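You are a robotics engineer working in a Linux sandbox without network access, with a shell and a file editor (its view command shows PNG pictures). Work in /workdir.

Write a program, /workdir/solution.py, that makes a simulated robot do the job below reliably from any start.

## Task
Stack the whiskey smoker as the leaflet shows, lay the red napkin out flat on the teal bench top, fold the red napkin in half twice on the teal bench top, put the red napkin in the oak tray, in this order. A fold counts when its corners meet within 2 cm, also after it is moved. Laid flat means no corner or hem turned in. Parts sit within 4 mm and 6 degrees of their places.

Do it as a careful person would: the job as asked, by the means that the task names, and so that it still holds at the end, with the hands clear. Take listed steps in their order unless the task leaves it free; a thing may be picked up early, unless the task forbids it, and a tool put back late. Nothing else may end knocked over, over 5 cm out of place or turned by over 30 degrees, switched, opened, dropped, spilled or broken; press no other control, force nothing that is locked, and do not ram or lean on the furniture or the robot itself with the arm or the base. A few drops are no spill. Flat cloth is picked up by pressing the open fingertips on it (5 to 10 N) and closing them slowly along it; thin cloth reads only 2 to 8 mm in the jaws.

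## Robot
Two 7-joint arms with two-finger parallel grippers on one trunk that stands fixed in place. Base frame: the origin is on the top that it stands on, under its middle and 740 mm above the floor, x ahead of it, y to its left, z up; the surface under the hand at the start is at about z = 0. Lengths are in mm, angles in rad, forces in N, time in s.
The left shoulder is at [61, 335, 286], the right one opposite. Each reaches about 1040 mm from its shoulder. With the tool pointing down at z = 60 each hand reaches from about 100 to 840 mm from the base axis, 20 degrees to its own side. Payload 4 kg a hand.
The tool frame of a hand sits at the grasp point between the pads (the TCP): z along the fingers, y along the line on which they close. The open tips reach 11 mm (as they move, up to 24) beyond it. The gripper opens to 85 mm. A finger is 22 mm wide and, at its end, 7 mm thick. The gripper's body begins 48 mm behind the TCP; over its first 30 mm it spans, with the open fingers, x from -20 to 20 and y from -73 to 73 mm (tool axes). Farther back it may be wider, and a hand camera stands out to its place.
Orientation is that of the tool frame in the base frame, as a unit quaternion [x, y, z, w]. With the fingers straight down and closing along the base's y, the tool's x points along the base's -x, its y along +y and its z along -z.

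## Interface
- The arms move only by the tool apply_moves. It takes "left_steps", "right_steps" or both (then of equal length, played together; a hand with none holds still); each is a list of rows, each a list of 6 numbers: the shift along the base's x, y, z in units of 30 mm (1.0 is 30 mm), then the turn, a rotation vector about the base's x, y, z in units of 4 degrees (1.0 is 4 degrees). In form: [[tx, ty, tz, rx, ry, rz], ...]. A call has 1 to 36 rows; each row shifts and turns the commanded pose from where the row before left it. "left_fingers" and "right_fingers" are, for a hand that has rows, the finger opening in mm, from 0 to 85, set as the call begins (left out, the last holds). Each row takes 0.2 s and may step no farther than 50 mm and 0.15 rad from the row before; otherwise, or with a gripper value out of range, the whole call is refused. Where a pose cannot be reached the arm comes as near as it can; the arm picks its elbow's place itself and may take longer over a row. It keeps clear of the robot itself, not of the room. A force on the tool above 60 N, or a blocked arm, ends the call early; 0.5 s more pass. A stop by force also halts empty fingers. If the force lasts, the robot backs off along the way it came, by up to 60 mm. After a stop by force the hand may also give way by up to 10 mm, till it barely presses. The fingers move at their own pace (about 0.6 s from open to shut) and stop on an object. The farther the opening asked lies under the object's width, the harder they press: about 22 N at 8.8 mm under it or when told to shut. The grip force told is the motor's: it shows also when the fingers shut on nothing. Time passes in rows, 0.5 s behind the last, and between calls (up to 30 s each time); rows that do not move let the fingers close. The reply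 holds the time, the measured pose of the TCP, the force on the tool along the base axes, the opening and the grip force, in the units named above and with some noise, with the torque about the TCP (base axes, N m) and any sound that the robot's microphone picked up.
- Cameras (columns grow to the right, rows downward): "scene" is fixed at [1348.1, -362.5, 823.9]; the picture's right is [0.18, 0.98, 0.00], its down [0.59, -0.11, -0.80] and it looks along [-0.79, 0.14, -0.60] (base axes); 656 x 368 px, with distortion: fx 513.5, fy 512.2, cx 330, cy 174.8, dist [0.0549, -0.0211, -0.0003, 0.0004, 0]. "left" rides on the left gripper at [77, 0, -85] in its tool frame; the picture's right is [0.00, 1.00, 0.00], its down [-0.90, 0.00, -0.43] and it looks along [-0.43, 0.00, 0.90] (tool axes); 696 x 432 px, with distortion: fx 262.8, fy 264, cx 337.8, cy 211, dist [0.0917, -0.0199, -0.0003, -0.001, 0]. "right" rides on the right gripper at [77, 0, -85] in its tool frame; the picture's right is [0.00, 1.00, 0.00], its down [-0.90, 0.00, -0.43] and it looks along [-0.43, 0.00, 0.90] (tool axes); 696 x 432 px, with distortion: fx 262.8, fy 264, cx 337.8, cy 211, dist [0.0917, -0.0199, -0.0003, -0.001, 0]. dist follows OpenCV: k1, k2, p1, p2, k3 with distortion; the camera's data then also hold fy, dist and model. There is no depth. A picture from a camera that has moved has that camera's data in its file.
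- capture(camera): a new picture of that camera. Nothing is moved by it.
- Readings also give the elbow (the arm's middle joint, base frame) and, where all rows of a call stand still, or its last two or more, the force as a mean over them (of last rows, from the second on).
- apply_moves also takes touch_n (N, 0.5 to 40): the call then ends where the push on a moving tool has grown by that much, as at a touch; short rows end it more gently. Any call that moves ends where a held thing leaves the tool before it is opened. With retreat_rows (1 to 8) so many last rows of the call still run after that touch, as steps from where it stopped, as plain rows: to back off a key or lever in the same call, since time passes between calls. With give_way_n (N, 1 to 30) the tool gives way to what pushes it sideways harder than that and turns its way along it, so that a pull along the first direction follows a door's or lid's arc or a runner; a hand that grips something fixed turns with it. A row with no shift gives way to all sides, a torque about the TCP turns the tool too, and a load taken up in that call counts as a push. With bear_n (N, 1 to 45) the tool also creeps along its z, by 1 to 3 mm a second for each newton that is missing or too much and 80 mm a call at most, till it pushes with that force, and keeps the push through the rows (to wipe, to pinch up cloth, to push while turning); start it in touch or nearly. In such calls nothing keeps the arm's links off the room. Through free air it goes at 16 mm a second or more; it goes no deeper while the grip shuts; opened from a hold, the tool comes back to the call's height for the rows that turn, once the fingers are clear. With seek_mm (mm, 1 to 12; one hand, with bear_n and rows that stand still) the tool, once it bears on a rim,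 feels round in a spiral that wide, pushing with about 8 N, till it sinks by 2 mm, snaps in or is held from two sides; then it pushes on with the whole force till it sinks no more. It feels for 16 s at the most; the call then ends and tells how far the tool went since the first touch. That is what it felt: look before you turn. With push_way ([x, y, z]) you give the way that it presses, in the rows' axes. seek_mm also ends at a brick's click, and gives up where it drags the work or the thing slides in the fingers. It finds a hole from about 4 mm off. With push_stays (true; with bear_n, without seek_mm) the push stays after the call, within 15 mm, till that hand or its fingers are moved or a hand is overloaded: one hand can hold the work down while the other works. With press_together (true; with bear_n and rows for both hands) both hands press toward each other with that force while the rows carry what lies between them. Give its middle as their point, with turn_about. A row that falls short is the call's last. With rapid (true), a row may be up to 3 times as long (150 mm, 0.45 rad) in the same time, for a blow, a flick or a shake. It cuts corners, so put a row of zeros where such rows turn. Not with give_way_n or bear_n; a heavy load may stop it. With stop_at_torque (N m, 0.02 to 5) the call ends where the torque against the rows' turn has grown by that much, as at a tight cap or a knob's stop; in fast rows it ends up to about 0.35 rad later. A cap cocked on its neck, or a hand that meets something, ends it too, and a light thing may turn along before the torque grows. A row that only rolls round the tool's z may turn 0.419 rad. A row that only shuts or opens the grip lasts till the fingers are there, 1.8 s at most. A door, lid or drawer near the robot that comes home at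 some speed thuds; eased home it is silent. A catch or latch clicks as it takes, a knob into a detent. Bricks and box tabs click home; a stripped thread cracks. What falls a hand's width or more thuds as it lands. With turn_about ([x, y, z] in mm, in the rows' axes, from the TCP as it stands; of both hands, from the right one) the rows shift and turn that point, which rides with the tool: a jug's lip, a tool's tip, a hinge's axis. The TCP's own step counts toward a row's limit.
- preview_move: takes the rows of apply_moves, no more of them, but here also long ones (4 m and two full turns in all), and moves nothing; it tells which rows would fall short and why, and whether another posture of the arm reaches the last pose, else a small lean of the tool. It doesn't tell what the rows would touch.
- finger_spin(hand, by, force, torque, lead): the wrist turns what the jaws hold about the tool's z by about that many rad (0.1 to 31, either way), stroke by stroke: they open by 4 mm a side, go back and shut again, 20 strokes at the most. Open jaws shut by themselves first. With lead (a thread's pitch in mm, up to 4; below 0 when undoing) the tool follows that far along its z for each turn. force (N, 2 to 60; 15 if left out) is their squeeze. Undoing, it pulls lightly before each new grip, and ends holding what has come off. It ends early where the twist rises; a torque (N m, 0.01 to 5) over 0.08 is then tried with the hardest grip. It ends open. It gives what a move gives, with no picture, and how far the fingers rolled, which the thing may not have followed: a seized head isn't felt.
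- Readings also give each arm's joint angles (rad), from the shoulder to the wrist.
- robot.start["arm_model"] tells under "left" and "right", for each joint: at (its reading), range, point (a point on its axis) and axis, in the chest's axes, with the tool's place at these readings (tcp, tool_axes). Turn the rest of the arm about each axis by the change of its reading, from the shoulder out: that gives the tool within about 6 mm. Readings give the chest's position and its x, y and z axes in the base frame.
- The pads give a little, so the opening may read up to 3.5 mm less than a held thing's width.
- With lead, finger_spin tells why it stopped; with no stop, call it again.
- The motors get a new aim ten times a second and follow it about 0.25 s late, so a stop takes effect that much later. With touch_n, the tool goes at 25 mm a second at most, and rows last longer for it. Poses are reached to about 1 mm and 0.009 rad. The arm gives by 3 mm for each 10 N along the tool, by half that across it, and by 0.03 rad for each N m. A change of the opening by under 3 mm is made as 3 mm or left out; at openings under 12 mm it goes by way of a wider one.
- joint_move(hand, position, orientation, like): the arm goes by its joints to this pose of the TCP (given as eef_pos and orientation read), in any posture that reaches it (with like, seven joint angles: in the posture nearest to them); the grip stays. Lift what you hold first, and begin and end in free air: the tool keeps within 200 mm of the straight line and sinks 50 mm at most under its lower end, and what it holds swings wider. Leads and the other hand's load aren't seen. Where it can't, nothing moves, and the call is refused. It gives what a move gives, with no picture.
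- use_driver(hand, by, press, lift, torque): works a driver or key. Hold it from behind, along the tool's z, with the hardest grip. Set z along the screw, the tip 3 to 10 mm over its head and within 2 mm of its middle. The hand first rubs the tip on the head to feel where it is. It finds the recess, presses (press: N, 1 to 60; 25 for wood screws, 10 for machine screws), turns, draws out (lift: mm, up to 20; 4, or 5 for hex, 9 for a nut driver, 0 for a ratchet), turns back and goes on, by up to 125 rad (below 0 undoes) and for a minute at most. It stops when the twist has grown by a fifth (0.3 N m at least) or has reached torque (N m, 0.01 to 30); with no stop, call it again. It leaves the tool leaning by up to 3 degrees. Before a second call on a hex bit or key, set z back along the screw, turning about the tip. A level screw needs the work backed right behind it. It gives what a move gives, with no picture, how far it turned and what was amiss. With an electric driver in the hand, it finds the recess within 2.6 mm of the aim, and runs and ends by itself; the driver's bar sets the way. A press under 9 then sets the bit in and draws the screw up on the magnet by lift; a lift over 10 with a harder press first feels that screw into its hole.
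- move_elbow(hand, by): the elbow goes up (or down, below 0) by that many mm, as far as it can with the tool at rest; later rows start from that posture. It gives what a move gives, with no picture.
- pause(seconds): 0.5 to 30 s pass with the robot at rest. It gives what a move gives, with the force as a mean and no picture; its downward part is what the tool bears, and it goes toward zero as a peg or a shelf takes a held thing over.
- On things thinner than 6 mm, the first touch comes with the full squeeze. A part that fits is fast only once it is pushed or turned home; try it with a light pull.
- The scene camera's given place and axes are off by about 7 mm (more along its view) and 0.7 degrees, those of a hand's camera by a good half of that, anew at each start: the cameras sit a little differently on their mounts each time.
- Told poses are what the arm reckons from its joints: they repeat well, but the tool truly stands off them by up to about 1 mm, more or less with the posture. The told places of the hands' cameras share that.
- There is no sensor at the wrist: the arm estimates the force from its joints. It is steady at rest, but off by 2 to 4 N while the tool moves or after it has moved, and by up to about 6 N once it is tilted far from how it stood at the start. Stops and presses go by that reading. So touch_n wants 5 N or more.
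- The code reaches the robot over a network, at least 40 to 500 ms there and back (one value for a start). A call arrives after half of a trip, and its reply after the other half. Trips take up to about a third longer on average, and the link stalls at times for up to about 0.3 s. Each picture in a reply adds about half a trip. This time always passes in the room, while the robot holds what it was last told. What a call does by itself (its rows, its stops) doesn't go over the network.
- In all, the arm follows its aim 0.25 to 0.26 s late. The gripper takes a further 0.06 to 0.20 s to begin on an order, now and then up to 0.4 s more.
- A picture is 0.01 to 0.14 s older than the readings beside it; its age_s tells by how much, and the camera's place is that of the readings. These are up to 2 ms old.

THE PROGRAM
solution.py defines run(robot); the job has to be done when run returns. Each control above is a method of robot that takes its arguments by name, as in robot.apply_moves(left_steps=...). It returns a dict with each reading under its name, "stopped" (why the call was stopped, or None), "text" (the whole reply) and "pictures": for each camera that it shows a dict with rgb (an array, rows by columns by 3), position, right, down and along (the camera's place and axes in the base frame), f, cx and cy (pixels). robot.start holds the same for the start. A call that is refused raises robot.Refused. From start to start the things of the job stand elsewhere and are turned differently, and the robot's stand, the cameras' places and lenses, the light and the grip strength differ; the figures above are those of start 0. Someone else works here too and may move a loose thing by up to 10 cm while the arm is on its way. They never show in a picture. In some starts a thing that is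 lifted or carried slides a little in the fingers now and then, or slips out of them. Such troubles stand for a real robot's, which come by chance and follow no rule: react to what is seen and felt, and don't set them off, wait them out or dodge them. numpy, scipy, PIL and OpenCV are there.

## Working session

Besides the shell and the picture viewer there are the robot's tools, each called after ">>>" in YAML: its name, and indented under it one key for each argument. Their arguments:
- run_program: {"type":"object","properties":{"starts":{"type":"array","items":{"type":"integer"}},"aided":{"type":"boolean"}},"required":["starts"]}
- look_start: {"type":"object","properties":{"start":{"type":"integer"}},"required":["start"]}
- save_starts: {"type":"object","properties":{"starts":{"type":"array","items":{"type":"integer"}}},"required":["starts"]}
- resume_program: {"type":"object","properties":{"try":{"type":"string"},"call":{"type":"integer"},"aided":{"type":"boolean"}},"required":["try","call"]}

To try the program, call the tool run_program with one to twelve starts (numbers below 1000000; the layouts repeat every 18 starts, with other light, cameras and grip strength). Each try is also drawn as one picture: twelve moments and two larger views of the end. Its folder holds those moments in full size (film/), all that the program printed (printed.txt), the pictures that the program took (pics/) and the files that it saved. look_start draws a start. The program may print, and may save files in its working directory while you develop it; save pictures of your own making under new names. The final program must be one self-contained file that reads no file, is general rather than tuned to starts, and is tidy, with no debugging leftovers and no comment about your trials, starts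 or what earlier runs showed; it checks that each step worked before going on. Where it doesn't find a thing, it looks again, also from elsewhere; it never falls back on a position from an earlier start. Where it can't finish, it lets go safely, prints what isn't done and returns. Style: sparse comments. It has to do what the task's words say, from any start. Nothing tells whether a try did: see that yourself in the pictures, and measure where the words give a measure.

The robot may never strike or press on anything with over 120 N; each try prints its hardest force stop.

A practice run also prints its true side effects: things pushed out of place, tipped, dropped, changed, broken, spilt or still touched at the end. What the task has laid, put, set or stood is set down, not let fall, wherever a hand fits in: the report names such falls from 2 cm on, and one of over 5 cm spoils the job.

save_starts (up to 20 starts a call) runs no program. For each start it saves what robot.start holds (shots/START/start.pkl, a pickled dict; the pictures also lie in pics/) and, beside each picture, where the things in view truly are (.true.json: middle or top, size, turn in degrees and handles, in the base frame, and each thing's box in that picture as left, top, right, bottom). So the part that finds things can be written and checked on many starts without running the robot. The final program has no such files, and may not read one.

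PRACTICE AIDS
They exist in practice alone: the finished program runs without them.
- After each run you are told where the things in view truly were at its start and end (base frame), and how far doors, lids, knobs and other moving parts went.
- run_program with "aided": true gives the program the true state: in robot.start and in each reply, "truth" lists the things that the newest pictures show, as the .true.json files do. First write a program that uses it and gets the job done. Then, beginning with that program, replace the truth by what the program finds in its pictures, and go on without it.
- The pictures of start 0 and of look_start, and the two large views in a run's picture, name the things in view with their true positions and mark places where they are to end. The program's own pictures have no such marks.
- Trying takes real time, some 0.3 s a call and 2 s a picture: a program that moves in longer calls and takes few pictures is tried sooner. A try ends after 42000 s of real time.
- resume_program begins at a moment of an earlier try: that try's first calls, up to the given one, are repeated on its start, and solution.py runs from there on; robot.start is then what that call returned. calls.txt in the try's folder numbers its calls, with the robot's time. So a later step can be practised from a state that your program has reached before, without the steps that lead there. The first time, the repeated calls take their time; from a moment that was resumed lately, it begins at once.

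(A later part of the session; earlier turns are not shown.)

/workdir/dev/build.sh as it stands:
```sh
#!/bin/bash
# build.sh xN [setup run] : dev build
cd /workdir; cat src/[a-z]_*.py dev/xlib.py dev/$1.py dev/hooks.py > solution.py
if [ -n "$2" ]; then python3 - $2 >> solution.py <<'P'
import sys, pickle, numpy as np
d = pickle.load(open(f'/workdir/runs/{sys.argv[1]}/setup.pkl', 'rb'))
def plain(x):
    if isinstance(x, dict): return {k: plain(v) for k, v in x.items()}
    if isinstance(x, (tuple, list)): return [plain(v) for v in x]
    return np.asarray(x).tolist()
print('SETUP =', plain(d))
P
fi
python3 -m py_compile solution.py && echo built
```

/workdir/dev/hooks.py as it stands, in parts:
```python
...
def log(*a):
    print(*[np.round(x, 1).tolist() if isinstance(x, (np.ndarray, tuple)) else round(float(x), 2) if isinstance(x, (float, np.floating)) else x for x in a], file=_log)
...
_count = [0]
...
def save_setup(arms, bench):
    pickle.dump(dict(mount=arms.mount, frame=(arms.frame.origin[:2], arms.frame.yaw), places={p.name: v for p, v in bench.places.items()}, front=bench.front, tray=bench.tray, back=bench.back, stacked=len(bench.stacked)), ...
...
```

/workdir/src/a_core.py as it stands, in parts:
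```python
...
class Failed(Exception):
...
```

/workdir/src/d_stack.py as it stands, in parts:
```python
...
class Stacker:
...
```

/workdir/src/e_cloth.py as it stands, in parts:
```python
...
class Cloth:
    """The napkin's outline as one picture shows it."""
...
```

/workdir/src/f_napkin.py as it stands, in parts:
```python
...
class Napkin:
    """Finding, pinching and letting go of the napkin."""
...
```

```bash
cd /workdir; cat src/e_cloth.py src/f_napkin.py
```

```text
# inward halves the corner; flaw is about 1 for a square, sharp corner between straight hems.
Corner = namedtuple('Corner', 'index place inward flaw')


class Cloth:
    """The napkin's outline as one picture shows it."""

    def __init__(self, view, bench, centre=(0, 0), span=300, z=1.0):
        self.view, self.grid = view, Grid(np.subtract(centre, span), np.add(centre, span), span / 300)
        grid = self.grid
        self.rgb, seen = view.colours(grid.uv, z)
        green = tints(self.rgb, seen)[0]
        seen[[0, -1]] = seen[:, [0, -1]] = False
        core = largest(grid.grow(grid.grow(seen & (green < -0.38), 3), -5))
        tinted = seen & (green < np.where(bench.is_top(grid.uv, 5), -0.22, -0.37))
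        self.mask = ndimage.binary_fill_holes(largest(tinted & grid.grow(core, 14)))
        self.area = self.mask.sum() * grid.step ** 2
        self.corners, self.whole = [], False
        if self.area < 600:
            return
        self.middle = grid.uv[self.mask].mean(0)
        points = ndimage.gaussian_filter1d(grid.place(outline(self.mask)[::-1]), 1.5, axis=0, mode='wrap')
        run = np.r_[0, np.cumsum(norm(np.diff(points, axis=0)))]
        self.points = np.stack([np.interp(np.arange(0, run[-1]), run, c) for c in points.T], -1)
        self.hidden = grid.read(grid.grow(~seen, 4), self.points) > 0
        self.whole = not self.hidden.any()
        before, after = self.points - np.roll(self.points, 16, 0), np.roll(self.points, -16, 0) - self.points
        turn = np.degrees(np.arctan2(cross(before, after), (before * after).sum(1)))
        peaks = (turn > 30) & (turn == ndimage.maximum_filter1d(turn, 31, mode='wrap'))
        self.corners = [self.corner(i) for i in np.nonzero(peaks)[0] if not self.part(self.hidden, i - 15, i + 15).any()]

    @staticmethod
    def part(values, first, last):
        return np.take(values, np.arange(first, last), 0, mode='wrap')

    def hems(self, index, near, far):
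        """Fits a line to the outline on either side: where they meet, their directions, and how rough they are."""
        tip, lines, rough = self.points[index], [], 0
        for first, last in ((-far, -near), (near, far)):
            points = self.part(self.points, index + first, index + last)
            middle = points.mean(0)
            along = np.linalg.svd(points - middle)[2][0]
            lines.append((middle, along * np.sign(along @ (middle - tip))))
            rough += np.std(cross(points - middle, along))
        (a, p), (b, q) = lines
        return (a + p * cross(b - a, q) / cross(p, q) if abs(p @ q) < 0.94 else tip), p, q, rough

    def corner(self, index):
        tip = self.points[index]
        meet, p, q, rough = self.hems(index, 8, 55)
        angle = np.degrees(np.arccos(np.clip(p @ q, -1, 1)))
        flaw = rough / 1.5 + abs(angle - 90) / 10 + max(norm(meet - tip) - 2, 0) / 3
        if flaw < 2.5:
            return Corner(index, meet + unit(p + q) * max(norm(meet - tip) - 2, 0), unit(p + q), flaw)
        return Corner(index, tip, unit(self.part(self.points, index - 30, index + 31).mean(0) - tip), flaw)

    def bow(self, a, b):
        """How far the outline from corner a to corner b strays from a straight line."""
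        points = self.part(self.points, a.index, a.index + (b.index - a.index) % len(self.points))
        trim = min(20, len(points) // 3)
        return np.abs(cross(points[trim:len(points) - trim] - a.place, unit(b.place - a.place))).max()

    def rectangle(self, long, short, slack):
        """If the outline is a rectangle of that size, its corners, each with the mm that its tip lacks as flaw."""
        if not self.whole:
            return None
        corners = []
        for index in np.sort(cdist(cv2.boxPoints(cv2.minAreaRect(np.float32(self.points))), self.points).argmin(1)):
            meet, p, q, _ = self.hems(index, 22, 85)
            corners.append(Corner(index, meet, unit(p + q), norm(self.points - meet).min()))
        sides = list(zip(corners, corners[1:] + corners[:1]))
        lengths = np.sort([norm(a.place - b.place) for a, b in sides])
        if np.abs(lengths - [short, short, long, long]).max() < slack and max(self.bow(a, b) for a, b in sides) < slack:
            return corners
        return None

    def best_hem(self, usable):
        """The two ends of the stretch of outline that is most like a whole hem."""
        best, best_cost = None, 13
        corners = [c for c in self.corners if usable(c)]
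        for a, b in permutations(corners, 2):
            length = norm(a.place - b.place)
            cost = (min(a.flaw, 5) + min(b.flaw, 5) + self.bow(a, b) / 6 + abs(SIDE - length) / 25
                    - (a.place + b.place)[1] / 400)
            if 200 < length < SIDE + 20 and min(a.flaw, b.flaw) < 3.5 and cost < best_cost:
                best, best_cost = (a, b), cost
        return best


# depth is the inner finger's distance from the tip. A roll sets the outer finger on the bench,
# where it pushes up the tips of all layers.
Bite = namedtuple('Bite', 'opening depth roll')
BITES = {1: Bite(45, 30, 0), 2: Bite(48, 36, 5), 4: Bite(54, 42, 7)}
TIPS = tip_reach(0)


class Napkin:
    """Finding, pinching and letting go of the napkin."""
    PARKED = {'left': Pose(265, 70, 300, 90), 'right': Pose(-230, -60, 330, 135)}

    def __init__(self, arms, bench):
        self.arms, self.bench = arms, bench

    def holds(self, hand):
        return 0.6 < self.arms.width(hand) < 14

    def overview(self):
        """Looks at the whole napkin from above, with both hands empty."""
        arms, centre = self.arms, np.zeros(2)
        for attempt in range(5):
            pose = Pose(np.clip(centre[0], -250, 90), np.clip(centre[1], -150, 130) - 60, 430 + 15 * attempt, 180, 10)
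            arms.travel(200, dict(left=85, right=85), left=self.PARKED['left'], right=pose)
            cloth = Cloth(arms.look('right'), self.bench, centre)
            if cloth.whole:
                break
            centre = cloth.middle if cloth.area > 600 else 200 * way(90 + 120 * attempt)
        if cloth.area < 5000:
            raise Failed('the napkin was not found')
        return cloth

    def usable(self, corner):
        return self.bench.is_top(corner.place, 8) and self.bench.is_top(corner.place - 16 * corner.inward, 6)

    def grip_at(self, corner, heading, bite=BITES[1]):
        place = corner.place + corner.inward * (bite.depth - bite.opening / 2 - 0.4 * bite.roll)
        floor = (TRAY_FLOOR + 3) * self.bench.is_tray(place)
        return Pose(*place, floor + tip_reach(bite.opening) + 4 + 0.5 * bite.roll, heading, 0,
                    bite.roll * np.sign(way(heading + 90) @ corner.inward))

    def headings(self, corners, wished):
        """For each hand the heading that shuts along its corner's diagonal and leaves room for both."""
        arms, options = self.arms, []
        for hand, corner in corners.items():
            headings = heading_of(corner.inward) + np.array([90, 270, 65, 115, 245, 295])
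            options.append([(self.grip_at(corner, h), 12 * (i > 1))
                            for i, h in enumerate(headings) if arms.can_head(hand, corner.place, h, 30)])

        def cost(choice):
            poses = dict(zip(corners, (pose for pose, _ in choice)))
            both = {hand: poses.get(hand) or arms.pose(hand) for hand in HANDS}
            room = min(self.bench.room(pose, 45) for pose in poses.values())
            apart = cdist(*(self.bench.hand_points(pose, 45) for pose in both.values())).min()
            return (sum(askew for _, askew in choice) + 5 * max(10 - room, 0) + 3 * max(45 - apart, 0)
                    + sum(abs(wrap(pose.heading - wished[hand])) for hand, pose in poses.items()) / 18)

        return {hand: pose.heading for hand, (pose, _) in zip(corners, min(product(*options), key=cost))}

    def pinch(self, hand, corner, heading, bite=BITES[1]):
        """From just above a corner, looks at it once more and pinches it. Returns the corner as it was found."""
        arms = self.arms
        for attempt in range(3):
            cloth = Cloth(arms.look(hand), self.bench, corner.place, 120)
            near = [c for c in cloth.corners if norm(c.place - corner.place) < 35 and c.inward @ corner.inward > 0.5]
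            if near:
                found = min(near, key=lambda c: norm(c.place - corner.place) + 3 * min(c.flaw, 5))
                if found.flaw > 2.5 > corner.flaw:
                    found = found._replace(inward=corner.inward)
                heading -= np.clip(np.degrees(np.arcsin(cross(corner.inward, found.inward))), -15, 15)
                corner = found
            elif cloth.grid.read(cloth.mask, corner.place + 18 * corner.inward) < 0.5:
                return None
            pose = self.grip_at(corner._replace(place=corner.place + 4 * attempt * corner.inward), heading, bite)
            arms.move(**{hand: [pose._replace(z=pose.z + 25), pose]}, speed=30)
            arms.rest([hand], 2, bear_n=8)
            # The hand follows the outer finger, so that the inner one stays put and the napkin does not slide.
            rise = TIPS - tip_reach(bite.opening) - bite.opening / 2 * np.sin(np.radians(bite.roll))
            follow = arms.row(*corner.inward * bite.opening / 4, rise / 2)
            arms.play({hand: [follow, follow, arms.row(0, 0, 1)]}, {hand: 4})
            arms.play({hand: [arms.row(0, 0, 1), arms.row(0, 0, 0)]}, {hand: 0})
            if self.holds(hand):
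                return corner
            arms.move(**{hand: [arms.raised(hand, 50), pose._replace(z=95)]})
            arms.rest([hand], 1, bite.opening)
        return None

    def take(self, corners, wished):
        """Pinches these corners, one hand after the other."""
        headings = self.headings(corners, wished)
        self.arms.travel(190, {hand: BITES[1].opening for hand in corners},
                         **{hand: self.grip_at(c, headings[hand])._replace(z=95) for hand, c in corners.items()})
        return all(self.pinch(hand, corner, headings[hand]) is not None for hand, corner in corners.items())

    def release(self, hands):
        arms = self.arms
        arms.rest(hands, 1, 32)
        arms.move(**{hand: arms.raised(hand, 110) for hand in hands}, speed=30)

    def iron(self, strokes, stations, floor):
        """Shut fingers pass through stations of (distance along the stroke, height of their tips over the floor)."""
        arms = self.arms
        arms.glide({hand: [Pose(*(start[:2] + outward * along), floor + height + TIPS, *start[3:]) for along, height in stations]
                    for hand, (start, outward) in strokes.items()}, 14, {hand: 0 for hand in strokes})
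        arms.move(**{hand: arms.raised(hand, 110) for hand in strokes})

    def release_tips(self, outwards, depth=30, floor=0):
        """Lets go of pinched tips and presses out the hump that the pinch has left in them."""
        arms = self.arms
        strokes = {hand: (arms.pose(hand), outward) for hand, outward in outwards.items()}
        arms.rest(outwards, 1, 32)
        arms.glide({hand: [start._replace(z=floor + 62)] for hand, (start, _) in strokes.items()})
        hump, tip = 0.31 * depth, 0.62 * depth
        self.iron(strokes, [(-12, 37), (-12, 36), (-12, 15), (hump, 15), (hump, -2), (hump, -2.5), (hump, 9), (tip, 9),
                            (tip, -2), (tip, -2.5), (tip, 9)], floor)

    def lay_down(self):
        """Lowers whatever the hands still hold onto the bench."""
        arms = self.arms
        held = [hand for hand in HANDS if self.holds(hand)]
        if held:
            paths = {}
            for hand in held:
                pose = arms.pose(hand)
                u = -MIRROR[hand] * (120 if len(held) == 2 else 60)
                if pose.z > 60:
                    paths[hand] = [pose._replace(z=max(pose.z, 150)), Pose(u, 20, max(pose.z, 150), 90), Pose(u, -100, 45, 90)]
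            if paths:
                arms.move(**{hand: paths.get(hand, arms.pose(hand) if hand in held else self.PARKED[hand]) for hand in HANDS})
            self.release(held)


class Spreader(Napkin):
    HEADINGS = {'left': 90, 'right': 165}

    def hanging_length(self, hand):
        view, top = self.arms.look_across(), self.arms.pose(hand)
        grid = Grid((-150, -30), (150, top.z), 3.0)
        across = way(heading_of(view.eye[:2] - top[:2]) + 90)
        rgb, seen = view.colours(top[:2] + grid.uv[..., :1] * across, grid.uv[..., 1])
        cloth = largest(grid.grow(grid.grow(seen & (tints(rgb, seen)[0] < -0.38), -3), 6))
        return np.clip(top.z - grid.uv[cloth][:, 1].min(initial=top.z), 260, 500)

    def inner_hold(self, cloth):
        """A place for both fingers on the cloth itself, where the outline offers none."""
        grid, bench = cloth.grid, self.bench
        free = (bench.is_top(grid.uv, 35) | bench.is_tray(grid.uv, -50)) & (norm(grid.uv - self.arms.shoulder('left')) < 760)
        depth = ndimage.distance_transform_edt(cloth.mask) * (free & (norm(grid.uv - self.arms.shoulder('left')) > 240))
        if depth.max() * grid.step < 8:
            raise Failed('no part of the napkin is within reach')
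        return Corner(0, grid.uv[np.unravel_index(depth.argmax(), grid.shape)], way(0), 9)

    def take_by_tail(self, cloth, attempt):
        """Hangs the napkin from one hand. Its lowest point is a corner: lays that out for the other hand."""
        arms = self.arms
        toward = way(70 + 137 * attempt)
        corners = [c for c in cloth.corners if self.usable(c) and norm(c.place - arms.shoulder('left')) < 720]
        if not corners:
            corners = [self.inner_hold(cloth)]
        arms.travel(200, right=self.PARKED['right'])
        if not self.take({'left': max(corners, key=lambda c: (c.place - cloth.middle) @ toward)}, self.HEADINGS):
            return None
        up = arms.pose('left')._replace(u=cloth.middle[0], v=cloth.middle[1], z=300)
        if not arms.move(left=[up, Pose(-60, 20, 530, 180)]):
            return None
        arms.rest(['left'], 3)
        length = self.hanging_length('left')
        low = max(60, length - 290)
        end = Pose(-105 + length - low, 20, low, 180)
        if not arms.move(left=[Pose(-150, 20, min(length + 30, 530), 180), end], speed=30):
            return None
        arms.move(right=Pose(-150, 0, 260, 135, 5))
        tail = Cloth(arms.look('right'), self.bench, (-100, 20), 200)
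        corners = [c for c in tail.corners if self.usable(c)]
        if not corners:
            return None
        corner = max(corners, key=lambda c: norm(c.place - end[:2]))
        if length > 455:
            # Held by two opposite corners it would double up, so the second grip goes on a hem.
            index = max((corner.index - 80, corner.index + 80), key=lambda i: -tail.part(tail.points, i, i + 1)[0, 0])
            a, place, b = tail.part(tail.points, index - 15, index + 16)[::15]
            corner = Corner(index, place, way(heading_of(b - a) - 90), 9)
        return min(length - 90, SIDE) if self.take({'right': corner}, self.HEADINGS) else None

    def take_by_hem(self, a, b):
        """Takes both ends of a hem, with the hands turned so that the corners will not be twisted."""
        right, left = sorted((a, b), key=lambda c: c.place @ (1, 0.6))
        turn = 90 - heading_of(left.place - right.place)
        flips = 90 * (cross(left.place - right.place, left.inward + right.inward) < 0)
        wished = {'left': 45 - turn + flips, 'right': 135 - turn - flips}
        return norm(a.place - b.place) - 45 if self.take({'left': left, 'right': right}, wished) else None

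    def carry(self, stations, speed=40):
        """Both hands abreast through stations of (half their distance, v, z, turn toward the diagonals)."""
        return self.arms.move(speed=speed, **{hand: [Pose(-MIRROR[hand] * half, v, z, 90 + MIRROR[hand] * turn)
                                                     for half, v, z, turn in stations] for hand in HANDS})

    def spread(self, span):
        """Pulls the held napkin taut and draws it up over the bench's front edge."""
        arms, front = self.arms, self.bench.front
        if not (arms.move(**{hand: arms.raised(hand, 100) for hand in HANDS}) and self.carry([(span / 2, 60, 390, 0)])):
            return False
        arms.glide({hand: [Pose(-MIRROR[hand] * (span / 2 + 80), 60, 390, 90)] for hand in HANDS}, 5, touch_n=6)
        half = min((arms.pose('left').u - arms.pose('right').u) / 2 - 4, HALF)
        if not (all(map(self.holds, HANDS)) and self.carry([
                (half, front + 50, 390, 0), (half, front + 50, 150, 0), (half, front - 20, 70, 0),
                (half, -half + 20, 55, 45), (half, -half, 34, 45)])):
            return False
        if abs(half - 147) < 10:
            self.release_tips({hand: unit(np.array([-MIRROR[hand], -1.0])) for hand in HANDS})
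        return True

    def smooth(self, corner):
        """Strokes a tip that stands up outward and presses it down."""
        hand = 'left' if corner.place[0] > 0 else 'right'
        other = HANDS[hand == 'left']
        self.arms.travel(200, **{other: self.PARKED[other]})
        start = Pose(*corner.place, 95, self.headings({hand: corner}, self.HEADINGS)[hand])
        self.arms.travel(190, {hand: 0}, **{hand: start})
        self.iron({hand: (start, -corner.inward)}, [(-corner.flaw - 24, 30), (-corner.flaw - 24, 5), (-7, 5), (-7, -2),
                                                    (-7, -2.5), (-7, 9)], 0)

    def lay_flat(self):
        """Returns the corners of the flat napkin."""
        best, idle, smoothed = 0, 0, False
        for attempt in range(16):
            cloth = self.overview()
            corners = cloth.rectangle(SIDE, SIDE, 12)
            if corners and all(map(self.usable, corners)):
                blunt = [c for c in corners if c.flaw > 7]
                if not blunt:
                    return corners
                if not smoothed and max(c.flaw for c in blunt) < 28:
                    for corner in blunt:
                        self.smooth(corner)
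                    smoothed = True
                    continue
            idle = 0 if cloth.area > min(1.05 * best, 0.85 * SIDE ** 2) else idle + 1
            best, smoothed = max(best, cloth.area), False
            hem = cloth.best_hem(self.usable) if idle < 2 else None
            if hem is None:
                best = 0
            span = self.take_by_hem(*hem) if hem else self.take_by_tail(cloth, attempt)
            if span:
                self.spread(span)
            self.lay_down()
        raise Failed('the napkin could not be laid flat')
```

```bash
cd /workdir; cat src/g_fold.py; cat dev/L.sh dev/show.py dev/raw.py dev/off.py; cat dev/x11.py
```

```text
# The end that lies toward is lifted till the napkin hangs, its lower half is laid out along the stations of lay
# (distance along toward, z), and the held end is brought back onto that half, which should end at end.
Fold = namedtuple('Fold', 'layers toward across middle turn lean lay end size')
FOLDS = (Fold(1, np.array([0., 1]), np.array([1., 0]), 0, 45, 0,
              ((120, 370), (232, 370), (232, 190), (172, 120), (-100, 120)), 145, (SIDE, HALF)),
         Fold(2, np.array([1., 0]), np.array([0., 1]), 40, 0, -6,
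              ((60, 360), (165, 355), (145, 325), (-20, 170), (-85, 160)), 120, (HALF, HALF)))
DIAGONALS = {'left': 135, 'right': 45}


class Folder(Napkin):
    def lift_layers(self, hand, corner, heading, layers):
        """Pinches a corner and makes sure that no layer stays behind on the bench."""
        arms = self.arms
        for extra in (0, 2, -1.5):
            bite = BITES[layers]._replace(roll=BITES[layers].roll + extra)
            corner = self.pinch(hand, corner, heading, bite)
            if corner is None:
                return False
            held = arms.pose(hand)._replace(roll=0)
            if not arms.move(**{hand: Pose(*(held[:2] + 32 * corner.inward), 85, held.heading)}, speed=25, within=8):
                return False
            strip = (corner.place + np.arange(10, 42, 2)[:, None, None] * corner.inward
                     + np.arange(-8, 9, 2)[:, None] * way(held.heading))
            cloth = Cloth(arms.look(hand), self.bench, corner.place, 120)
            complete = cloth.grid.read(cloth.mask, strip).mean() < 0.15
            if not arms.move(**{hand: held._replace(z=45 if complete else 34)}, speed=25):
                return False
            if complete:
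                return True
            self.release_tips({hand: -corner.inward}, bite.depth, layers)
            arms.move(**{hand: self.grip_at(corner, heading, bite)._replace(z=95)}, fingers={hand: bite.opening})
        return False

    def take_end(self, fold, corners):
        arms, bite = self.arms, BITES[fold.layers]
        ends = {hand: max(corners, key=lambda c: c.place @ (fold.toward - MIRROR[hand] * fold.across)) for hand in HANDS}
        ends = {hand: c._replace(place=c.place + c.inward * c.flaw, flaw=1) for hand, c in ends.items()}
        headings = {hand: DIAGONALS[hand] + wrap(2 * (heading_of(c.inward) + 90 - DIAGONALS[hand])) / 2
                    for hand, c in ends.items()}
        if not all(self.usable(c) and arms.can_head(hand, c.place, headings[hand], 20) for hand, c in ends.items()):
            return False
        above = {hand: self.grip_at(c, headings[hand], bite)._replace(z=95) for hand, c in ends.items()}
        arms.travel(190, {hand: bite.opening for hand in HANDS},
                    left=above['left'], right=above['right']._replace(pitch=2 * fold.lean))
        if fold.layers == 1:
            return all(self.pinch(hand, c, headings[hand]) is not None for hand, c in ends.items())
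        return (self.lift_layers('left', ends['left'], headings['left'], fold.layers)
                and arms.move(left=arms.pose('left')._replace(pitch=2 * fold.lean), right=above['right'])
                and self.pinch('right', ends['right'], headings['right'], bite) is not None)

    def lower_corner(self, hand, place, outward):
        cloth = Cloth(self.arms.look(hand), self.bench, place, 100)
        near = [c for c in cloth.corners if c.inward @ outward < -0.85 and norm(c.place - place) < 80]
        return max(near, key=lambda c: c.place @ outward, default=None)

    def fold(self, fold, corners):
        """Returns whether the held corners were set down on the lower ones."""
        arms, toward, across = self.arms, fold.toward, fold.across
        if not self.take_end(fold, corners):
            return False
        depth = BITES[fold.layers].depth
        left, right = (np.array(arms.pose(hand)[:2]) for hand in HANDS)
        half, start = norm(left - right) / 2 + 1, (left + right) / 2

        def carry(stations, speed):
            """Stations are (middle between the hands, direction from right to left, z, share of the turn)."""
            return arms.move(speed=speed, **{hand: [
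                Pose(*(middle - MIRROR[hand] * half * line), z,
                     DIAGONALS[hand] + MIRROR[hand] * fold.turn * share + heading_of(line) - heading_of(across), fold.lean)
                for middle, line, z, share in stations] for hand in HANDS})

        line = unit(left - right)
        if not carry([(start - 15 * toward, line, 70, 0), (start - 100 * toward, across, 260, 1)]
                     + [(s * toward + fold.middle * across, across, z, 1) for s, z in fold.lay], 35):
            return False
        inset = depth / np.sqrt(2)
        outwards = {hand: unit(toward - MIRROR[hand] * across) for hand in HANDS}
        targets = {hand: fold.end * toward + (fold.middle - MIRROR[hand] * (half + inset)) * across for hand in HANDS}

        def station(height, slack):
            """Where the hands let the cloth hang in a chain line that neither drags nor piles up."""
            line = unit(targets['left'] - targets['right'])
            lag = np.sqrt(height ** 2 + 50 * height) - 25 * np.arccosh(1 + height / 25)
            middle = (targets['left'] + targets['right']) / 2 - unit(toward - line * (toward @ line)) * (inset - 3 + lag + slack)
            return middle, line, height + TIPS, np.clip((height - 40) / 90, 0, 1)

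        for look, (height, slack) in enumerate(((135, 30), (95, 12), (120, 10), (75, 10), (135, 45))):
            if not carry([station(height, slack)], 25):
                return False
            found = {hand: self.lower_corner(hand, targets[hand], outwards[hand]) for hand in HANDS}
            for hand, other in permutations(HANDS):
                if found[hand]:
                    targets[hand] = found[hand].place
                elif found[other] and look == 0:
                    turn = heading_of(found[other].inward) - heading_of(-outwards[other])
                    targets[hand] = found[other].place + way(heading_of(-MIRROR[hand] * across) + turn) * (fold.size[0] - 6)
            if look and all(found.values()):
                break
        if not carry([station(height, 0) for height in (65, 35, 18, 9 + fold.layers)], 25):
            return False
        self.release_tips(outwards, depth, 2 * fold.layers - 1)
        return all(found.values())

    def stow(self, corners):
        """Carries the folded napkin by its four tips and trails it into the tray along a diagonal."""
        arms, bite = self.arms, BITES[4]
        corner = max(corners, key=lambda c: c.place.sum())
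        corner = corner._replace(place=corner.place + corner.inward * corner.flaw, flaw=1)
        heading = heading_of(corner.inward) - 90
        arms.travel(190, {'left': bite.opening}, left=self.grip_at(corner, heading, bite)._replace(z=95), right=self.PARKED['right'])
        if not self.lift_layers('left', corner, heading, 4):
            return False
        held, centre, outward = arms.pose('left'), self.bench.tray.mean(0), way(315)
        path = [Pose(*(held[:2] + along * corner.inward), z, held.heading) for along, z in ((30, 90), (110, 220), (110, 270))]
        path += [Pose(*(centre + along * outward), z, 45) for along, z in ((-110, 270), (-105, 225), (0, 130), (60, 65), (80, 44))]
        if not arms.move(left=path, speed=25):
            return False
        self.release_tips({'left': outward}, bite.depth, TRAY_FLOOR + 3)
        return True

    def in_tray(self):
        arms, bench = self.arms, self.bench
        centre = bench.tray.mean(0)
        for shift in (0, 40):
            arms.travel(200, {'left': 85}, left=Pose(centre[0] - 50, centre[1] + shift, 310 + shift, 90), right=self.PARKED['right'])
            cloth = Cloth(arms.look('left'), bench, centre, 200, TRAY_FLOOR + 4)
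            if cloth.whole:
                break
        return bool(cloth.rectangle(HALF, HALF, 25)) and np.abs(cloth.points - centre).max() < TRAY_SIDE / 2

    def run(self, corners):
        """From the flat napkin on. A step is tried again for as long as it leaves the napkin as it was."""
        size = (SIDE, SIDE)
        for fold in FOLDS + (None,):
            for _ in range(3):
                done = self.fold(fold, corners) if fold else self.stow(corners) and self.in_tray()
                if done and not fold:
                    return True
                self.lay_down()
                cloth = self.overview()
                corners = cloth.rectangle(*(fold.size if done else size), 15)
                if corners is None or max(c.flaw for c in corners) > 14:
                    return False
                if done:
                    size = fold.size
                    break
            else:
                return False


def let_go(arms):
    """Lowers a hand that still holds something till it touches, opens it and lifts it clear."""
    for hand in HANDS:
        if arms.width(hand) > 0.6 and arms.state[hand + '_gripper_force'] > 5:
            arms.glide({hand: [arms.pose(hand)._replace(z=TIPS + 5)]}, 10, touch_n=8)
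            arms.rest([hand], 2, min(arms.width(hand) + 25, 85))
        arms.glide({hand: [arms.raised(hand, 220)]}, 30)


def run(robot):
    arms = Arms(robot)
    bench = Bench(arms)
    undone = ['stacking the smoker', 'laying out, folding and stowing the napkin']
    try:
        bench.survey()
        Stacker(arms, bench).run()
        undone.pop(0)
        for _ in range(6):
            if Folder(arms, bench).run(Spreader(arms, bench).lay_flat()):
                print('done')
                return
        raise Failed('the folds did not come out right')
    except (Failed, robot.Refused) as error:
        let_go(arms)
        print(f"not done: {'; '.join(undone)} ({error})")
#!/bin/bash
# compact log: L.sh run [from] [to]
awk '!(/NAP/ && $0==last){print} /NAP/{last=$0}' /workdir/runs/$1*/log.txt | grep -v "^< \|truth_corners" | sed 's/ w\([0-9]\)\./ w\1:/g; s/\.[0-9]\([ )]\)/\1/g; s/ r-\?[01])/)/g; s/ p-\?[01]\([ )]\)/\1/g; s/, / /g; s/  look \(.\)[a-z]* v0*\([0-9]*\).*/ \1\2/; s/{.bear_n.: 8}/B/' | awk '/^ [lrs][0-9]+$/{printf "%s", $0; next}{print}' | sed -n "${2:-1},${3:-999}p" | cut -c1-200
"""show.py cols size kind run... : orthos of the cloth looks of runs. kind: o(verview) p(inch) t(ail) a(ll)"""
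from off import *
import re
cols, size, kind = int(sys.argv[1]), int(sys.argv[2]), sys.argv[3]
ims, names, b = [], [], fake_bench()
for spec in sys.argv[4:]:
    run, _, rng = spec.partition(':'); lo, hi = map(int, rng.split('-')) if rng else (0, 999)
    for line in open(rdir(run) + '/log.txt'):
        m = re.match(r'\s*look (\w+) v(\d+) (\w+)', line)
        if m and lo <= int(m[2]) <= hi and m[3] not in ('survey', 'calibrate', 'settle_frame', 'pick', 'measure_top', 'search') and (kind == 'a' or m[3][0] in kind):
            v = load(run, int(m[2])); tcp = v.frame.from_base(v.tcp)
            cl = Cloth(v, b, tcp[:2], 100) if tcp[2] < 150 else Cloth(v, b)
            ims.append(draw(cl)); names.append(run.replace('_start', 's') + ' ' + m[2])
montage(ims, cols, size, size, names); print(len(ims))
"""raw.py cols size run n... : crops around the fingertips (or the whole scene picture)"""
from off import *
cols, size, run = int(sys.argv[1]), int(sys.argv[2]), sys.argv[3]; ims = []; names = []
ns = sys.argv[4:] or [str(i + 1) for i in range(len(glob.glob(rdir(run) + '/v*.pkl')))]
for n in ns:
    v = load(run, int(n.rstrip('w')))
    if v.hand == 'scene': im = bgr(v.rgb)[20:330, 250:560]
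    else:
        t = v.frame.from_base(v.tcp)
        if t[2] > 400: im = draw(Cloth(v, fake_bench(), (0, 0), 230))
        elif n[-1] == 'w' or t[2] > 130: im = bgr(v.rgb * 1.1)[:, 130:562]
        else: im = bgr(v.rgb * 1.1)[90:350, 210:470]
    ims.append(im); names.append(n + v.hand[0])
montage(ims, cols, size, size, names); print(len(ims))
import sys, pickle, glob, time
sys.path.insert(0, '/workdir/dev')
for f in sorted(glob.glob('/workdir/src/[a-z]_*.py')): exec(open(f).read())
from m import montage
OLD = Frame((318, -177), 45)
def old_view(path, frame=OLD, mount=np.zeros(6)):
    d = pickle.load(open(path, 'rb')); h = list(d['pictures'])[0]
    return HandView(d['pictures'][h], frame, d[h + '_eef_pos'], Rotation.from_quat(d[h + '_orientation']), d[h + '_width'], mount) if h != 'scene' else View(d['pictures'][h], frame)
def rdir(run): return (glob.glob(f'/workdir/runs/{run}') or glob.glob(f'/workdir/runs/{run}_*'))[0]
def load(run, n):
    d = pickle.load(open(f'{rdir(run)}/v{n:03d}.pkl', 'rb')); p = d['picture']; p['rgb'] = cv2.imdecode(p['rgb'], 1)
    v = HandView(p, Frame(*d['frame']), d['tcp'], Rotation.from_quat(d['quat']), d['width'], d['mount']) if d['hand'] != 'scene' else View(p, Frame(*d['frame'])); v.truth = {t['name']: t for t in d['truth']}; v.hand = d['hand']
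    return v
def bgr(rgb): return np.uint8(np.clip(rgb[..., ::-1] - 6, 0, 255)).copy()
class _A: frame = Frame()
def fake_bench():
    b = Bench(_A); b.tray = np.array([[198, -148], [443, 97]]); b.front = 192; return b
NEW = Frame(OLD.to_base([15, 157, 0])[:2], 45)
def draw(cl, marks=True):
    im = bgr(cl.rgb); g = cl.grid; P = lambda p: tuple(np.int32((np.asarray(p) - g.low) / g.step).tolist())
    if cl.area >= 600 and marks:
        for p in cl.points[::4]: cv2.circle(im, P(p), 0, (255, 255, 255), 1)
        for c in cl.corners:
            cv2.line(im, P(c.place), P(c.place + 20 * c.inward), (0, 255, 0) if c.flaw < 2.5 else (0, 255, 255), 2)
            cv2.putText(im, '%.1f' % c.flaw, P(c.place - 14 * c.inward), 0, 0.7, (0, 0, 0), 2)
    t = getattr(cl.view, 'truth', {}).get('red napkin')
    if t:
        for p in cl.view.frame.from_base(t['own_corners']): cv2.circle(im, P(p[:2]), 5, (255, 0, 0), 2)
    return im
def run(robot):
    arms, bench = restore(robot); n = Folder(arms, bench); s = Spreader(arms, bench)
    k = n.overview().rectangle(SIDE, SIDE, 20); log('box', [(np.round(c.place), round(c.flaw)) for c in k])
    for c in k:
        if c.flaw > 7: s.smooth(c)
    k = n.overview().rectangle(SIDE, SIDE, 20); log('box', [(np.round(c.place), round(c.flaw)) for c in k])
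    for f in FOLDS:
        log('fold', n.fold(f, k))
        for h in HANDS: arms.look(h)
        k = n.overview().rectangle(*f.size, 25); log('box', [(np.round(c.place), round(c.flaw)) for c in k])
    log('stow', n.stow(k)); arms.look('left')
    arms.move(left=Pose(250, 40, 300, 90)); truth_corners(arms, 'left'); nap()
```

```bash
cd /workdir; sed -i 's/if c.flaw > 7\]/if c.flaw > 10]/' src/f_napkin.py
cat > dev/x12.py <<'E'
_sr = Stacker.run
def _s(s):
    save_setup(s.arms, s.bench); _sr(s); save_setup(s.arms, s.bench); log('STACKED call', _count[0])
Stacker.run = _s
_ov = Napkin.overview
def _o(s):
    if s.arms.state['time'] > LIMIT: raise Failed('dev time limit')
    return _ov(s)
Napkin.overview = _o
LIMIT = 900
_rect = Cloth.rectangle
def _r(s, *a):
    k = _rect(s, *a); log('box', a, k and [(np.round(c.place).tolist(), round(c.flaw)) for c in k]); return k
Cloth.rectangle = _r
E
dev/build.sh x12
```

```text
built
```

>>> run_program:
  starts: [100,101,102,103,104,105,106,107]
  aided: true

```text
start 100: the program ran to its end; ended at 25 s after 15 calls; force stops 0; side effects: none; picture: runs/036_start100/film.png
truly, at the start (base frame, mm): slate coaster middle [613.0, -176.0, 9.0], turned 108.0 degrees; tasting glass middle [786.0, -241.0, 33.0], turned 147.0 degrees; smoker chimney middle [659.0, -411.0, 18.0], turned 167.0 degrees; chip basket middle [532.0, -369.0, 12.0], turned 110.0 degrees; smoker lid middle [495.0, -277.0, 16.0], turned 148.0 degrees; red napkin middle [398.0, -69.0, 21.0], its own corners [[453.0, -134.0, 1.0], [340.0, -124.0, 1.0], [337.0, 47.0, 1.0], [497.0, -27.0, 1.0]], 31% lying open; teal bench top top [318.0, -177.0, 0.0], turned 135.0 degrees; tray top [173.0, 152.0, 6.0], turned 135.0 degrees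; leaflet middle [440.0, -507.0, 133.0], turned 127.0 degrees; oak tray middle [173.0, 152.0, 13.0], turned 135.0 degrees
truly, at the end (base frame, mm): slate coaster middle [613.0, -176.0, 9.0], turned 108.0 degrees; tasting glass middle [786.0, -241.0, 33.0], turned 147.0 degrees; smoker chimney middle [659.0, -411.0, 18.0], turned 167.0 degrees; chip basket middle [532.0, -369.0, 12.0], turned 110.0 degrees; smoker lid middle [495.0, -277.0, 16.0], turned 148.0 degrees; red napkin middle [398.0, -69.0, 21.0], its own corners [[453.0, -134.0, 1.0], [340.0, -124.0, 1.0], [337.0, 47.0, 1.0], [497.0, -27.0, 1.0]], 31% lying open; teal bench top top [318.0, -177.0, 0.0], turned 135.0 degrees; tray top [173.0, 152.0, 6.0], turned 135.0 degrees; leaflet middle [440.0, -507.0, 133.0], turned 127.0 degrees; oak tray middle [173.0, 152.0, 13.0], turned 135.0 degrees
not done: stacking the smoker; laying out, folding and stowing the napkin (not found: tasting glass)

start 101: the program ran to its end; ended at 904 s after 450 calls; force stops 0; side effects: none; picture: runs/036_start101/film.png
truly, at the start (base frame, mm): slate coaster middle [629.0, -223.0, 9.0], turned 116.0 degrees; tasting glass middle [745.0, -310.0, 33.0], turned 147.0 degrees; smoker chimney middle [664.0, -400.0, 18.0], turned 123.0 degrees; chip basket middle [547.0, -320.0, 12.0], turned 129.0 degrees; smoker lid middle [460.0, -311.0, 16.0], turned 138.0 degrees; red napkin middle [398.0, -69.0, 21.0], its own corners [[453.0, -134.0, 1.0], [340.0, -124.0, 1.0], [337.0, 47.0, 1.0], [497.0, -27.0, 1.0]], 31% lying open; teal bench top top [318.0, -177.0, 0.0], turned 135.0 degrees; leaflet middle [439.0, -551.0, 133.0], turned 140.0 degrees
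truly, at the end (base frame, mm): slate coaster middle [660.0, -262.0, 9.0], turned 116.0 degrees; tasting glass middle [660.0, -263.0, 44.0], turned 162.0 degrees; smoker chimney middle [661.0, -263.0, 87.0], turned 138.0 degrees; smoker lid middle [661.0, -263.0, 121.0], turned 141.0 degrees; red napkin middle [405.0, -36.0, 4.0], its own corners [[192.0, -34.0, 28.0], [392.0, 145.0, 17.0], [641.0, -41.0, 1.0], [383.0, -227.0, 18.0]], 83% lying open; teal bench top top [318.0, -177.0, 0.0], turned 135.0 degrees; tray top [173.0, 152.0, 6.0], turned 135.0 degrees; oak tray middle [173.0, 152.0, 13.0], turned 135.0 degrees; leaflet middle [439.0, -551.0, 133.0], turned 140.0 degrees
not done: laying out, folding and stowing the napkin (dev time limit)

start 102: the program ran to its end; ended at 518 s after 298 calls; force stops 0; side effects: none; picture: runs/036_start102/film.png
truly, at the start (base frame, mm): slate coaster middle [605.0, -236.0, 9.0], turned 110.0 degrees; tasting glass middle [753.0, -362.0, 33.0], turned 113.0 degrees; smoker chimney middle [635.0, -419.0, 18.0], turned 140.0 degrees; chip basket middle [549.0, -339.0, 12.0], turned 147.0 degrees; smoker lid middle [468.0, -308.0, 16.0], turned 145.0 degrees; red napkin middle [398.0, -69.0, 21.0], its own corners [[453.0, -134.0, 1.0], [340.0, -124.0, 1.0], [337.0, 47.0, 1.0], [497.0, -27.0, 1.0]], 31% lying open; teal bench top top [318.0, -177.0, 0.0], turned 135.0 degrees; tray top [173.0, 152.0, 6.0], turned 135.0 degrees; leaflet middle [406.0, -470.0, 133.0], turned 140.0 degrees
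truly, at the end (base frame, mm): slate coaster middle [641.0, -283.0, 9.0], turned 112.0 degrees; tasting glass middle [640.0, -283.0, 44.0], turned 113.0 degrees; smoker chimney middle [640.0, -282.0, 87.0], turned 152.0 degrees; smoker lid middle [640.0, -282.0, 121.0], turned 145.0 degrees; red napkin middle [530.0, -94.0, 16.0], its own corners [[536.0, -113.0, 51.0], [531.0, -151.0, 1.0], [587.0, -89.0, 20.0], [597.0, -135.0, 1.0]], 16% lying open; teal bench top top [318.0, -177.0, 0.0], turned 135.0 degrees; tray top [167.0, 166.0, 6.0], turned 131.0 degrees; oak tray middle [167.0, 166.0, 13.0], turned 131.0 degrees; leaflet middle [406.0, -470.0, 133.0], turned 140.0 degrees
not done: laying out, folding and stowing the napkin (an arm was stopped on its way: stopped in row 1 (left hand): the arm was blocked; the commanded pose is now the measured one)

start 103: the program ran to its end; ended at 27 s after 15 calls; force stops 0; side effects: none; picture: runs/036_start103/film.png
truly, at the start (base frame, mm): slate coaster middle [654.0, -209.0, 9.0], turned 117.0 degrees; tasting glass middle [738.0, -324.0, 33.0], turned 132.0 degrees; smoker chimney middle [623.0, -433.0, 18.0], turned 155.0 degrees; chip basket middle [585.0, -316.0, 12.0], turned 120.0 degrees; smoker lid middle [493.0, -397.0, 16.0], turned 163.0 degrees; red napkin middle [398.0, -69.0, 21.0], its own corners [[453.0, -134.0, 1.0], [340.0, -124.0, 1.0], [337.0, 47.0, 1.0], [497.0, -27.0, 1.0]], 31% lying open; teal bench top top [318.0, -177.0, 0.0], turned 135.0 degrees; tray top [173.0, 152.0, 6.0], turned 135.0 degrees; leaflet middle [433.0, -565.0, 133.0], turned 130.0 degrees; oak tray middle [173.0, 152.0, 13.0], turned 135.0 degrees
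truly, at the end (base frame, mm): slate coaster middle [654.0, -209.0, 9.0], turned 117.0 degrees; tasting glass middle [738.0, -324.0, 33.0], turned 132.0 degrees; smoker chimney middle [623.0, -433.0, 18.0], turned 155.0 degrees; chip basket middle [585.0, -316.0, 12.0], turned 120.0 degrees; smoker lid middle [493.0, -397.0, 16.0], turned 163.0 degrees; red napkin middle [398.0, -69.0, 21.0], its own corners [[453.0, -134.0, 1.0], [340.0, -124.0, 1.0], [337.0, 47.0, 1.0], [497.0, -27.0, 1.0]], 31% lying open; teal bench top top [318.0, -177.0, 0.0], turned 135.0 degrees; tray top [173.0, 152.0, 6.0], turned 135.0 degrees; leaflet middle [433.0, -565.0, 133.0], turned 130.0 degrees; oak tray middle [173.0, 152.0, 13.0], turned 135.0 degrees
not done: stacking the smoker; laying out, folding and stowing the napkin (not found: tasting glass)

start 104: the program ran to its end; ended at 83 s after 51 calls; force stops 0; side effects: none; picture: runs/036_start104/film.png
truly, at the start (base frame, mm): slate coaster middle [576.0, -206.0, 9.0], turned 142.0 degrees; tasting glass middle [658.0, -335.0, 33.0], turned 131.0 degrees; smoker chimney middle [486.0, -413.0, 18.0], turned 116.0 degrees; chip basket middle [397.0, -351.0, 12.0], turned 155.0 degrees; smoker lid middle [453.0, -259.0, 16.0], turned 112.0 degrees; red napkin middle [398.0, -69.0, 21.0], its own corners [[453.0, -134.0, 1.0], [340.0, -124.0, 1.0], [337.0, 47.0, 1.0], [497.0, -27.0, 1.0]], 31% lying open; teal bench top top [318.0, -177.0, 0.0], turned 135.0 degrees; leaflet middle [396.0, -550.0, 133.0], turned 135.0 degrees
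truly, at the end (base frame, mm): slate coaster middle [637.0, -287.0, 9.0], turned 144.0 degrees; tasting glass middle [637.0, -287.0, 47.0], turned 130.0 degrees; smoker chimney middle [486.0, -413.0, 18.0], turned 116.0 degrees; chip basket middle [397.0, -351.0, 12.0], turned 155.0 degrees; smoker lid middle [453.0, -259.0, 16.0], turned 112.0 degrees; red napkin middle [398.0, -69.0, 21.0], its own corners [[453.0, -134.0, 1.0], [340.0, -124.0, 1.0], [337.0, 47.0, 1.0], [497.0, -27.0, 1.0]], 31% lying open; teal bench top top [318.0, -177.0, 0.0], turned 135.0 degrees; tray top [173.0, 152.0, 6.0], turned 135.0 degrees; oak tray middle [173.0, 152.0, 13.0], turned 135.0 degrees; leaflet middle [396.0, -550.0, 133.0], turned 135.0 degrees
not done: stacking the smoker; laying out, folding and stowing the napkin (the slate coaster was not found)

start 105: the program ran to its end; ended at 678 s after 396 calls; force stops 0; side effects: none; picture: runs/036_start105/film.png
truly, at the start (base frame, mm): slate coaster middle [668.0, -196.0, 9.0], turned 152.0 degrees; tasting glass middle [774.0, -303.0, 33.0], turned 160.0 degrees; smoker chimney middle [633.0, -416.0, 18.0], turned 112.0 degrees; chip basket middle [593.0, -317.0, 12.0], turned 100.0 degrees; smoker lid middle [483.0, -258.0, 16.0], turned 136.0 degrees; red napkin middle [398.0, -69.0, 21.0], its own corners [[453.0, -134.0, 1.0], [340.0, -124.0, 1.0], [337.0, 47.0, 1.0], [497.0, -27.0, 1.0]], 31% lying open; teal bench top top [318.0, -177.0, 0.0], turned 135.0 degrees; leaflet middle [425.0, -526.0, 133.0], turned 154.0 degrees
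truly, at the end (base frame, mm): slate coaster middle [696.0, -233.0, 9.0], turned 153.0 degrees; tasting glass middle [695.0, -233.0, 44.0], turned 162.0 degrees; smoker chimney middle [696.0, -232.0, 87.0], turned 130.0 degrees; smoker lid middle [697.0, -232.0, 121.0], turned 135.0 degrees; red napkin middle [561.0, -108.0, 15.0], its own corners [[565.0, -128.0, 1.0], [573.0, -68.0, 4.0], [587.0, -98.0, 21.0], [525.0, -64.0, 1.0]], 13% lying open; teal bench top top [318.0, -177.0, 0.0], turned 135.0 degrees; tray top [173.0, 152.0, 6.0], turned 135.0 degrees; oak tray middle [173.0, 152.0, 13.0], turned 135.0 degrees
not done: laying out, folding and stowing the napkin (an arm was stopped on its way: stopped in row 1 (left hand): the arm was blocked; the commanded pose is now the measured one)

start 106: the program ran to its end; ended at 362 s after 201 calls; force stops 1, the hardest at 60 N; side effects: none; picture: runs/036_start106/film.png
truly, at the start (base frame, mm): slate coaster middle [662.0, -182.0, 9.0], turned 110.0 degrees; tasting glass middle [762.0, -348.0, 33.0], turned 119.0 degrees; smoker chimney middle [638.0, -471.0, 18.0], turned 158.0 degrees; chip basket middle [429.0, -332.0, 12.0], turned 121.0 degrees; smoker lid middle [466.0, -236.0, 16.0], turned 144.0 degrees; red napkin middle [398.0, -69.0, 21.0], its own corners [[453.0, -134.0, 1.0], [340.0, -124.0, 1.0], [337.0, 47.0, 1.0], [497.0, -27.0, 1.0]], 31% lying open; teal bench top top [318.0, -177.0, 0.0], turned 135.0 degrees; leaflet middle [401.0, -543.0, 133.0], turned 144.0 degrees
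truly, at the end (base frame, mm): slate coaster middle [704.0, -233.0, 9.0], turned 112.0 degrees; tasting glass middle [703.0, -233.0, 44.0], turned 131.0 degrees; smoker chimney middle [703.0, -233.0, 87.0], turned 176.0 degrees; smoker lid middle [704.0, -233.0, 121.0], turned 141.0 degrees; red napkin middle [372.0, -111.0, 5.0], its own corners [[287.0, -77.0, 1.0], [394.0, -292.0, 3.0], [582.0, -74.0, 7.0], [316.0, 62.0, 15.0]], 72% lying open; teal bench top top [318.0, -177.0, 0.0], turned 135.0 degrees; tray top [177.0, 118.0, 6.0], turned 128.0 degrees; oak tray middle [177.0, 118.0, 13.0], turned 128.0 degrees
not done: laying out, folding and stowing the napkin (an arm was stopped on its way: stopped in row 3 (left hand): the force on the tool passed its limit at 60 N (the readings are from after the stop); the commanded pose is now the measured one)

start 107: the program ran to its end; ended at 86 s after 53 calls; force stops 0; side effects: none; picture: runs/036_start107/film.png
truly, at the start (base frame, mm): slate coaster middle [623.0, -128.0, 9.0], turned 158.0 degrees; tasting glass middle [736.0, -229.0, 33.0], turned 124.0 degrees; smoker chimney middle [683.0, -404.0, 18.0], turned 156.0 degrees; chip basket middle [641.0, -323.0, 12.0], turned 97.0 degrees; smoker lid middle [551.0, -269.0, 16.0], turned 104.0 degrees; red napkin middle [398.0, -69.0, 21.0], its own corners [[453.0, -134.0, 1.0], [340.0, -124.0, 1.0], [337.0, 47.0, 1.0], [497.0, -27.0, 1.0]], 31% lying open; teal bench top top [318.0, -177.0, 0.0], turned 135.0 degrees; tray top [173.0, 152.0, 6.0], turned 135.0 degrees; leaflet middle [413.0, -463.0, 133.0], turned 128.0 degrees; oak tray middle [173.0, 152.0, 13.0], turned 135.0 degrees
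truly, at the end (base frame, mm): slate coaster middle [692.0, -214.0, 9.0], turned 158.0 degrees; tasting glass middle [692.0, -214.0, 47.0], turned 73.0 degrees; smoker chimney middle [683.0, -404.0, 18.0], turned 156.0 degrees; chip basket middle [641.0, -323.0, 12.0], turned 97.0 degrees; smoker lid middle [551.0, -269.0, 16.0], turned 104.0 degrees; red napkin middle [398.0, -69.0, 21.0], its own corners [[453.0, -134.0, 1.0], [340.0, -124.0, 1.0], [337.0, 47.0, 1.0], [497.0, -27.0, 1.0]], 31% lying open; teal bench top top [318.0, -177.0, 0.0], turned 135.0 degrees; tray top [173.0, 152.0, 6.0], turned 135.0 degrees; oak tray middle [173.0, 152.0, 13.0], turned 135.0 degrees; leaflet middle [413.0, -463.0, 133.0], turned 128.0 degrees
not done: stacking the smoker; laying out, folding and stowing the napkin (the slate coaster was not found)
```

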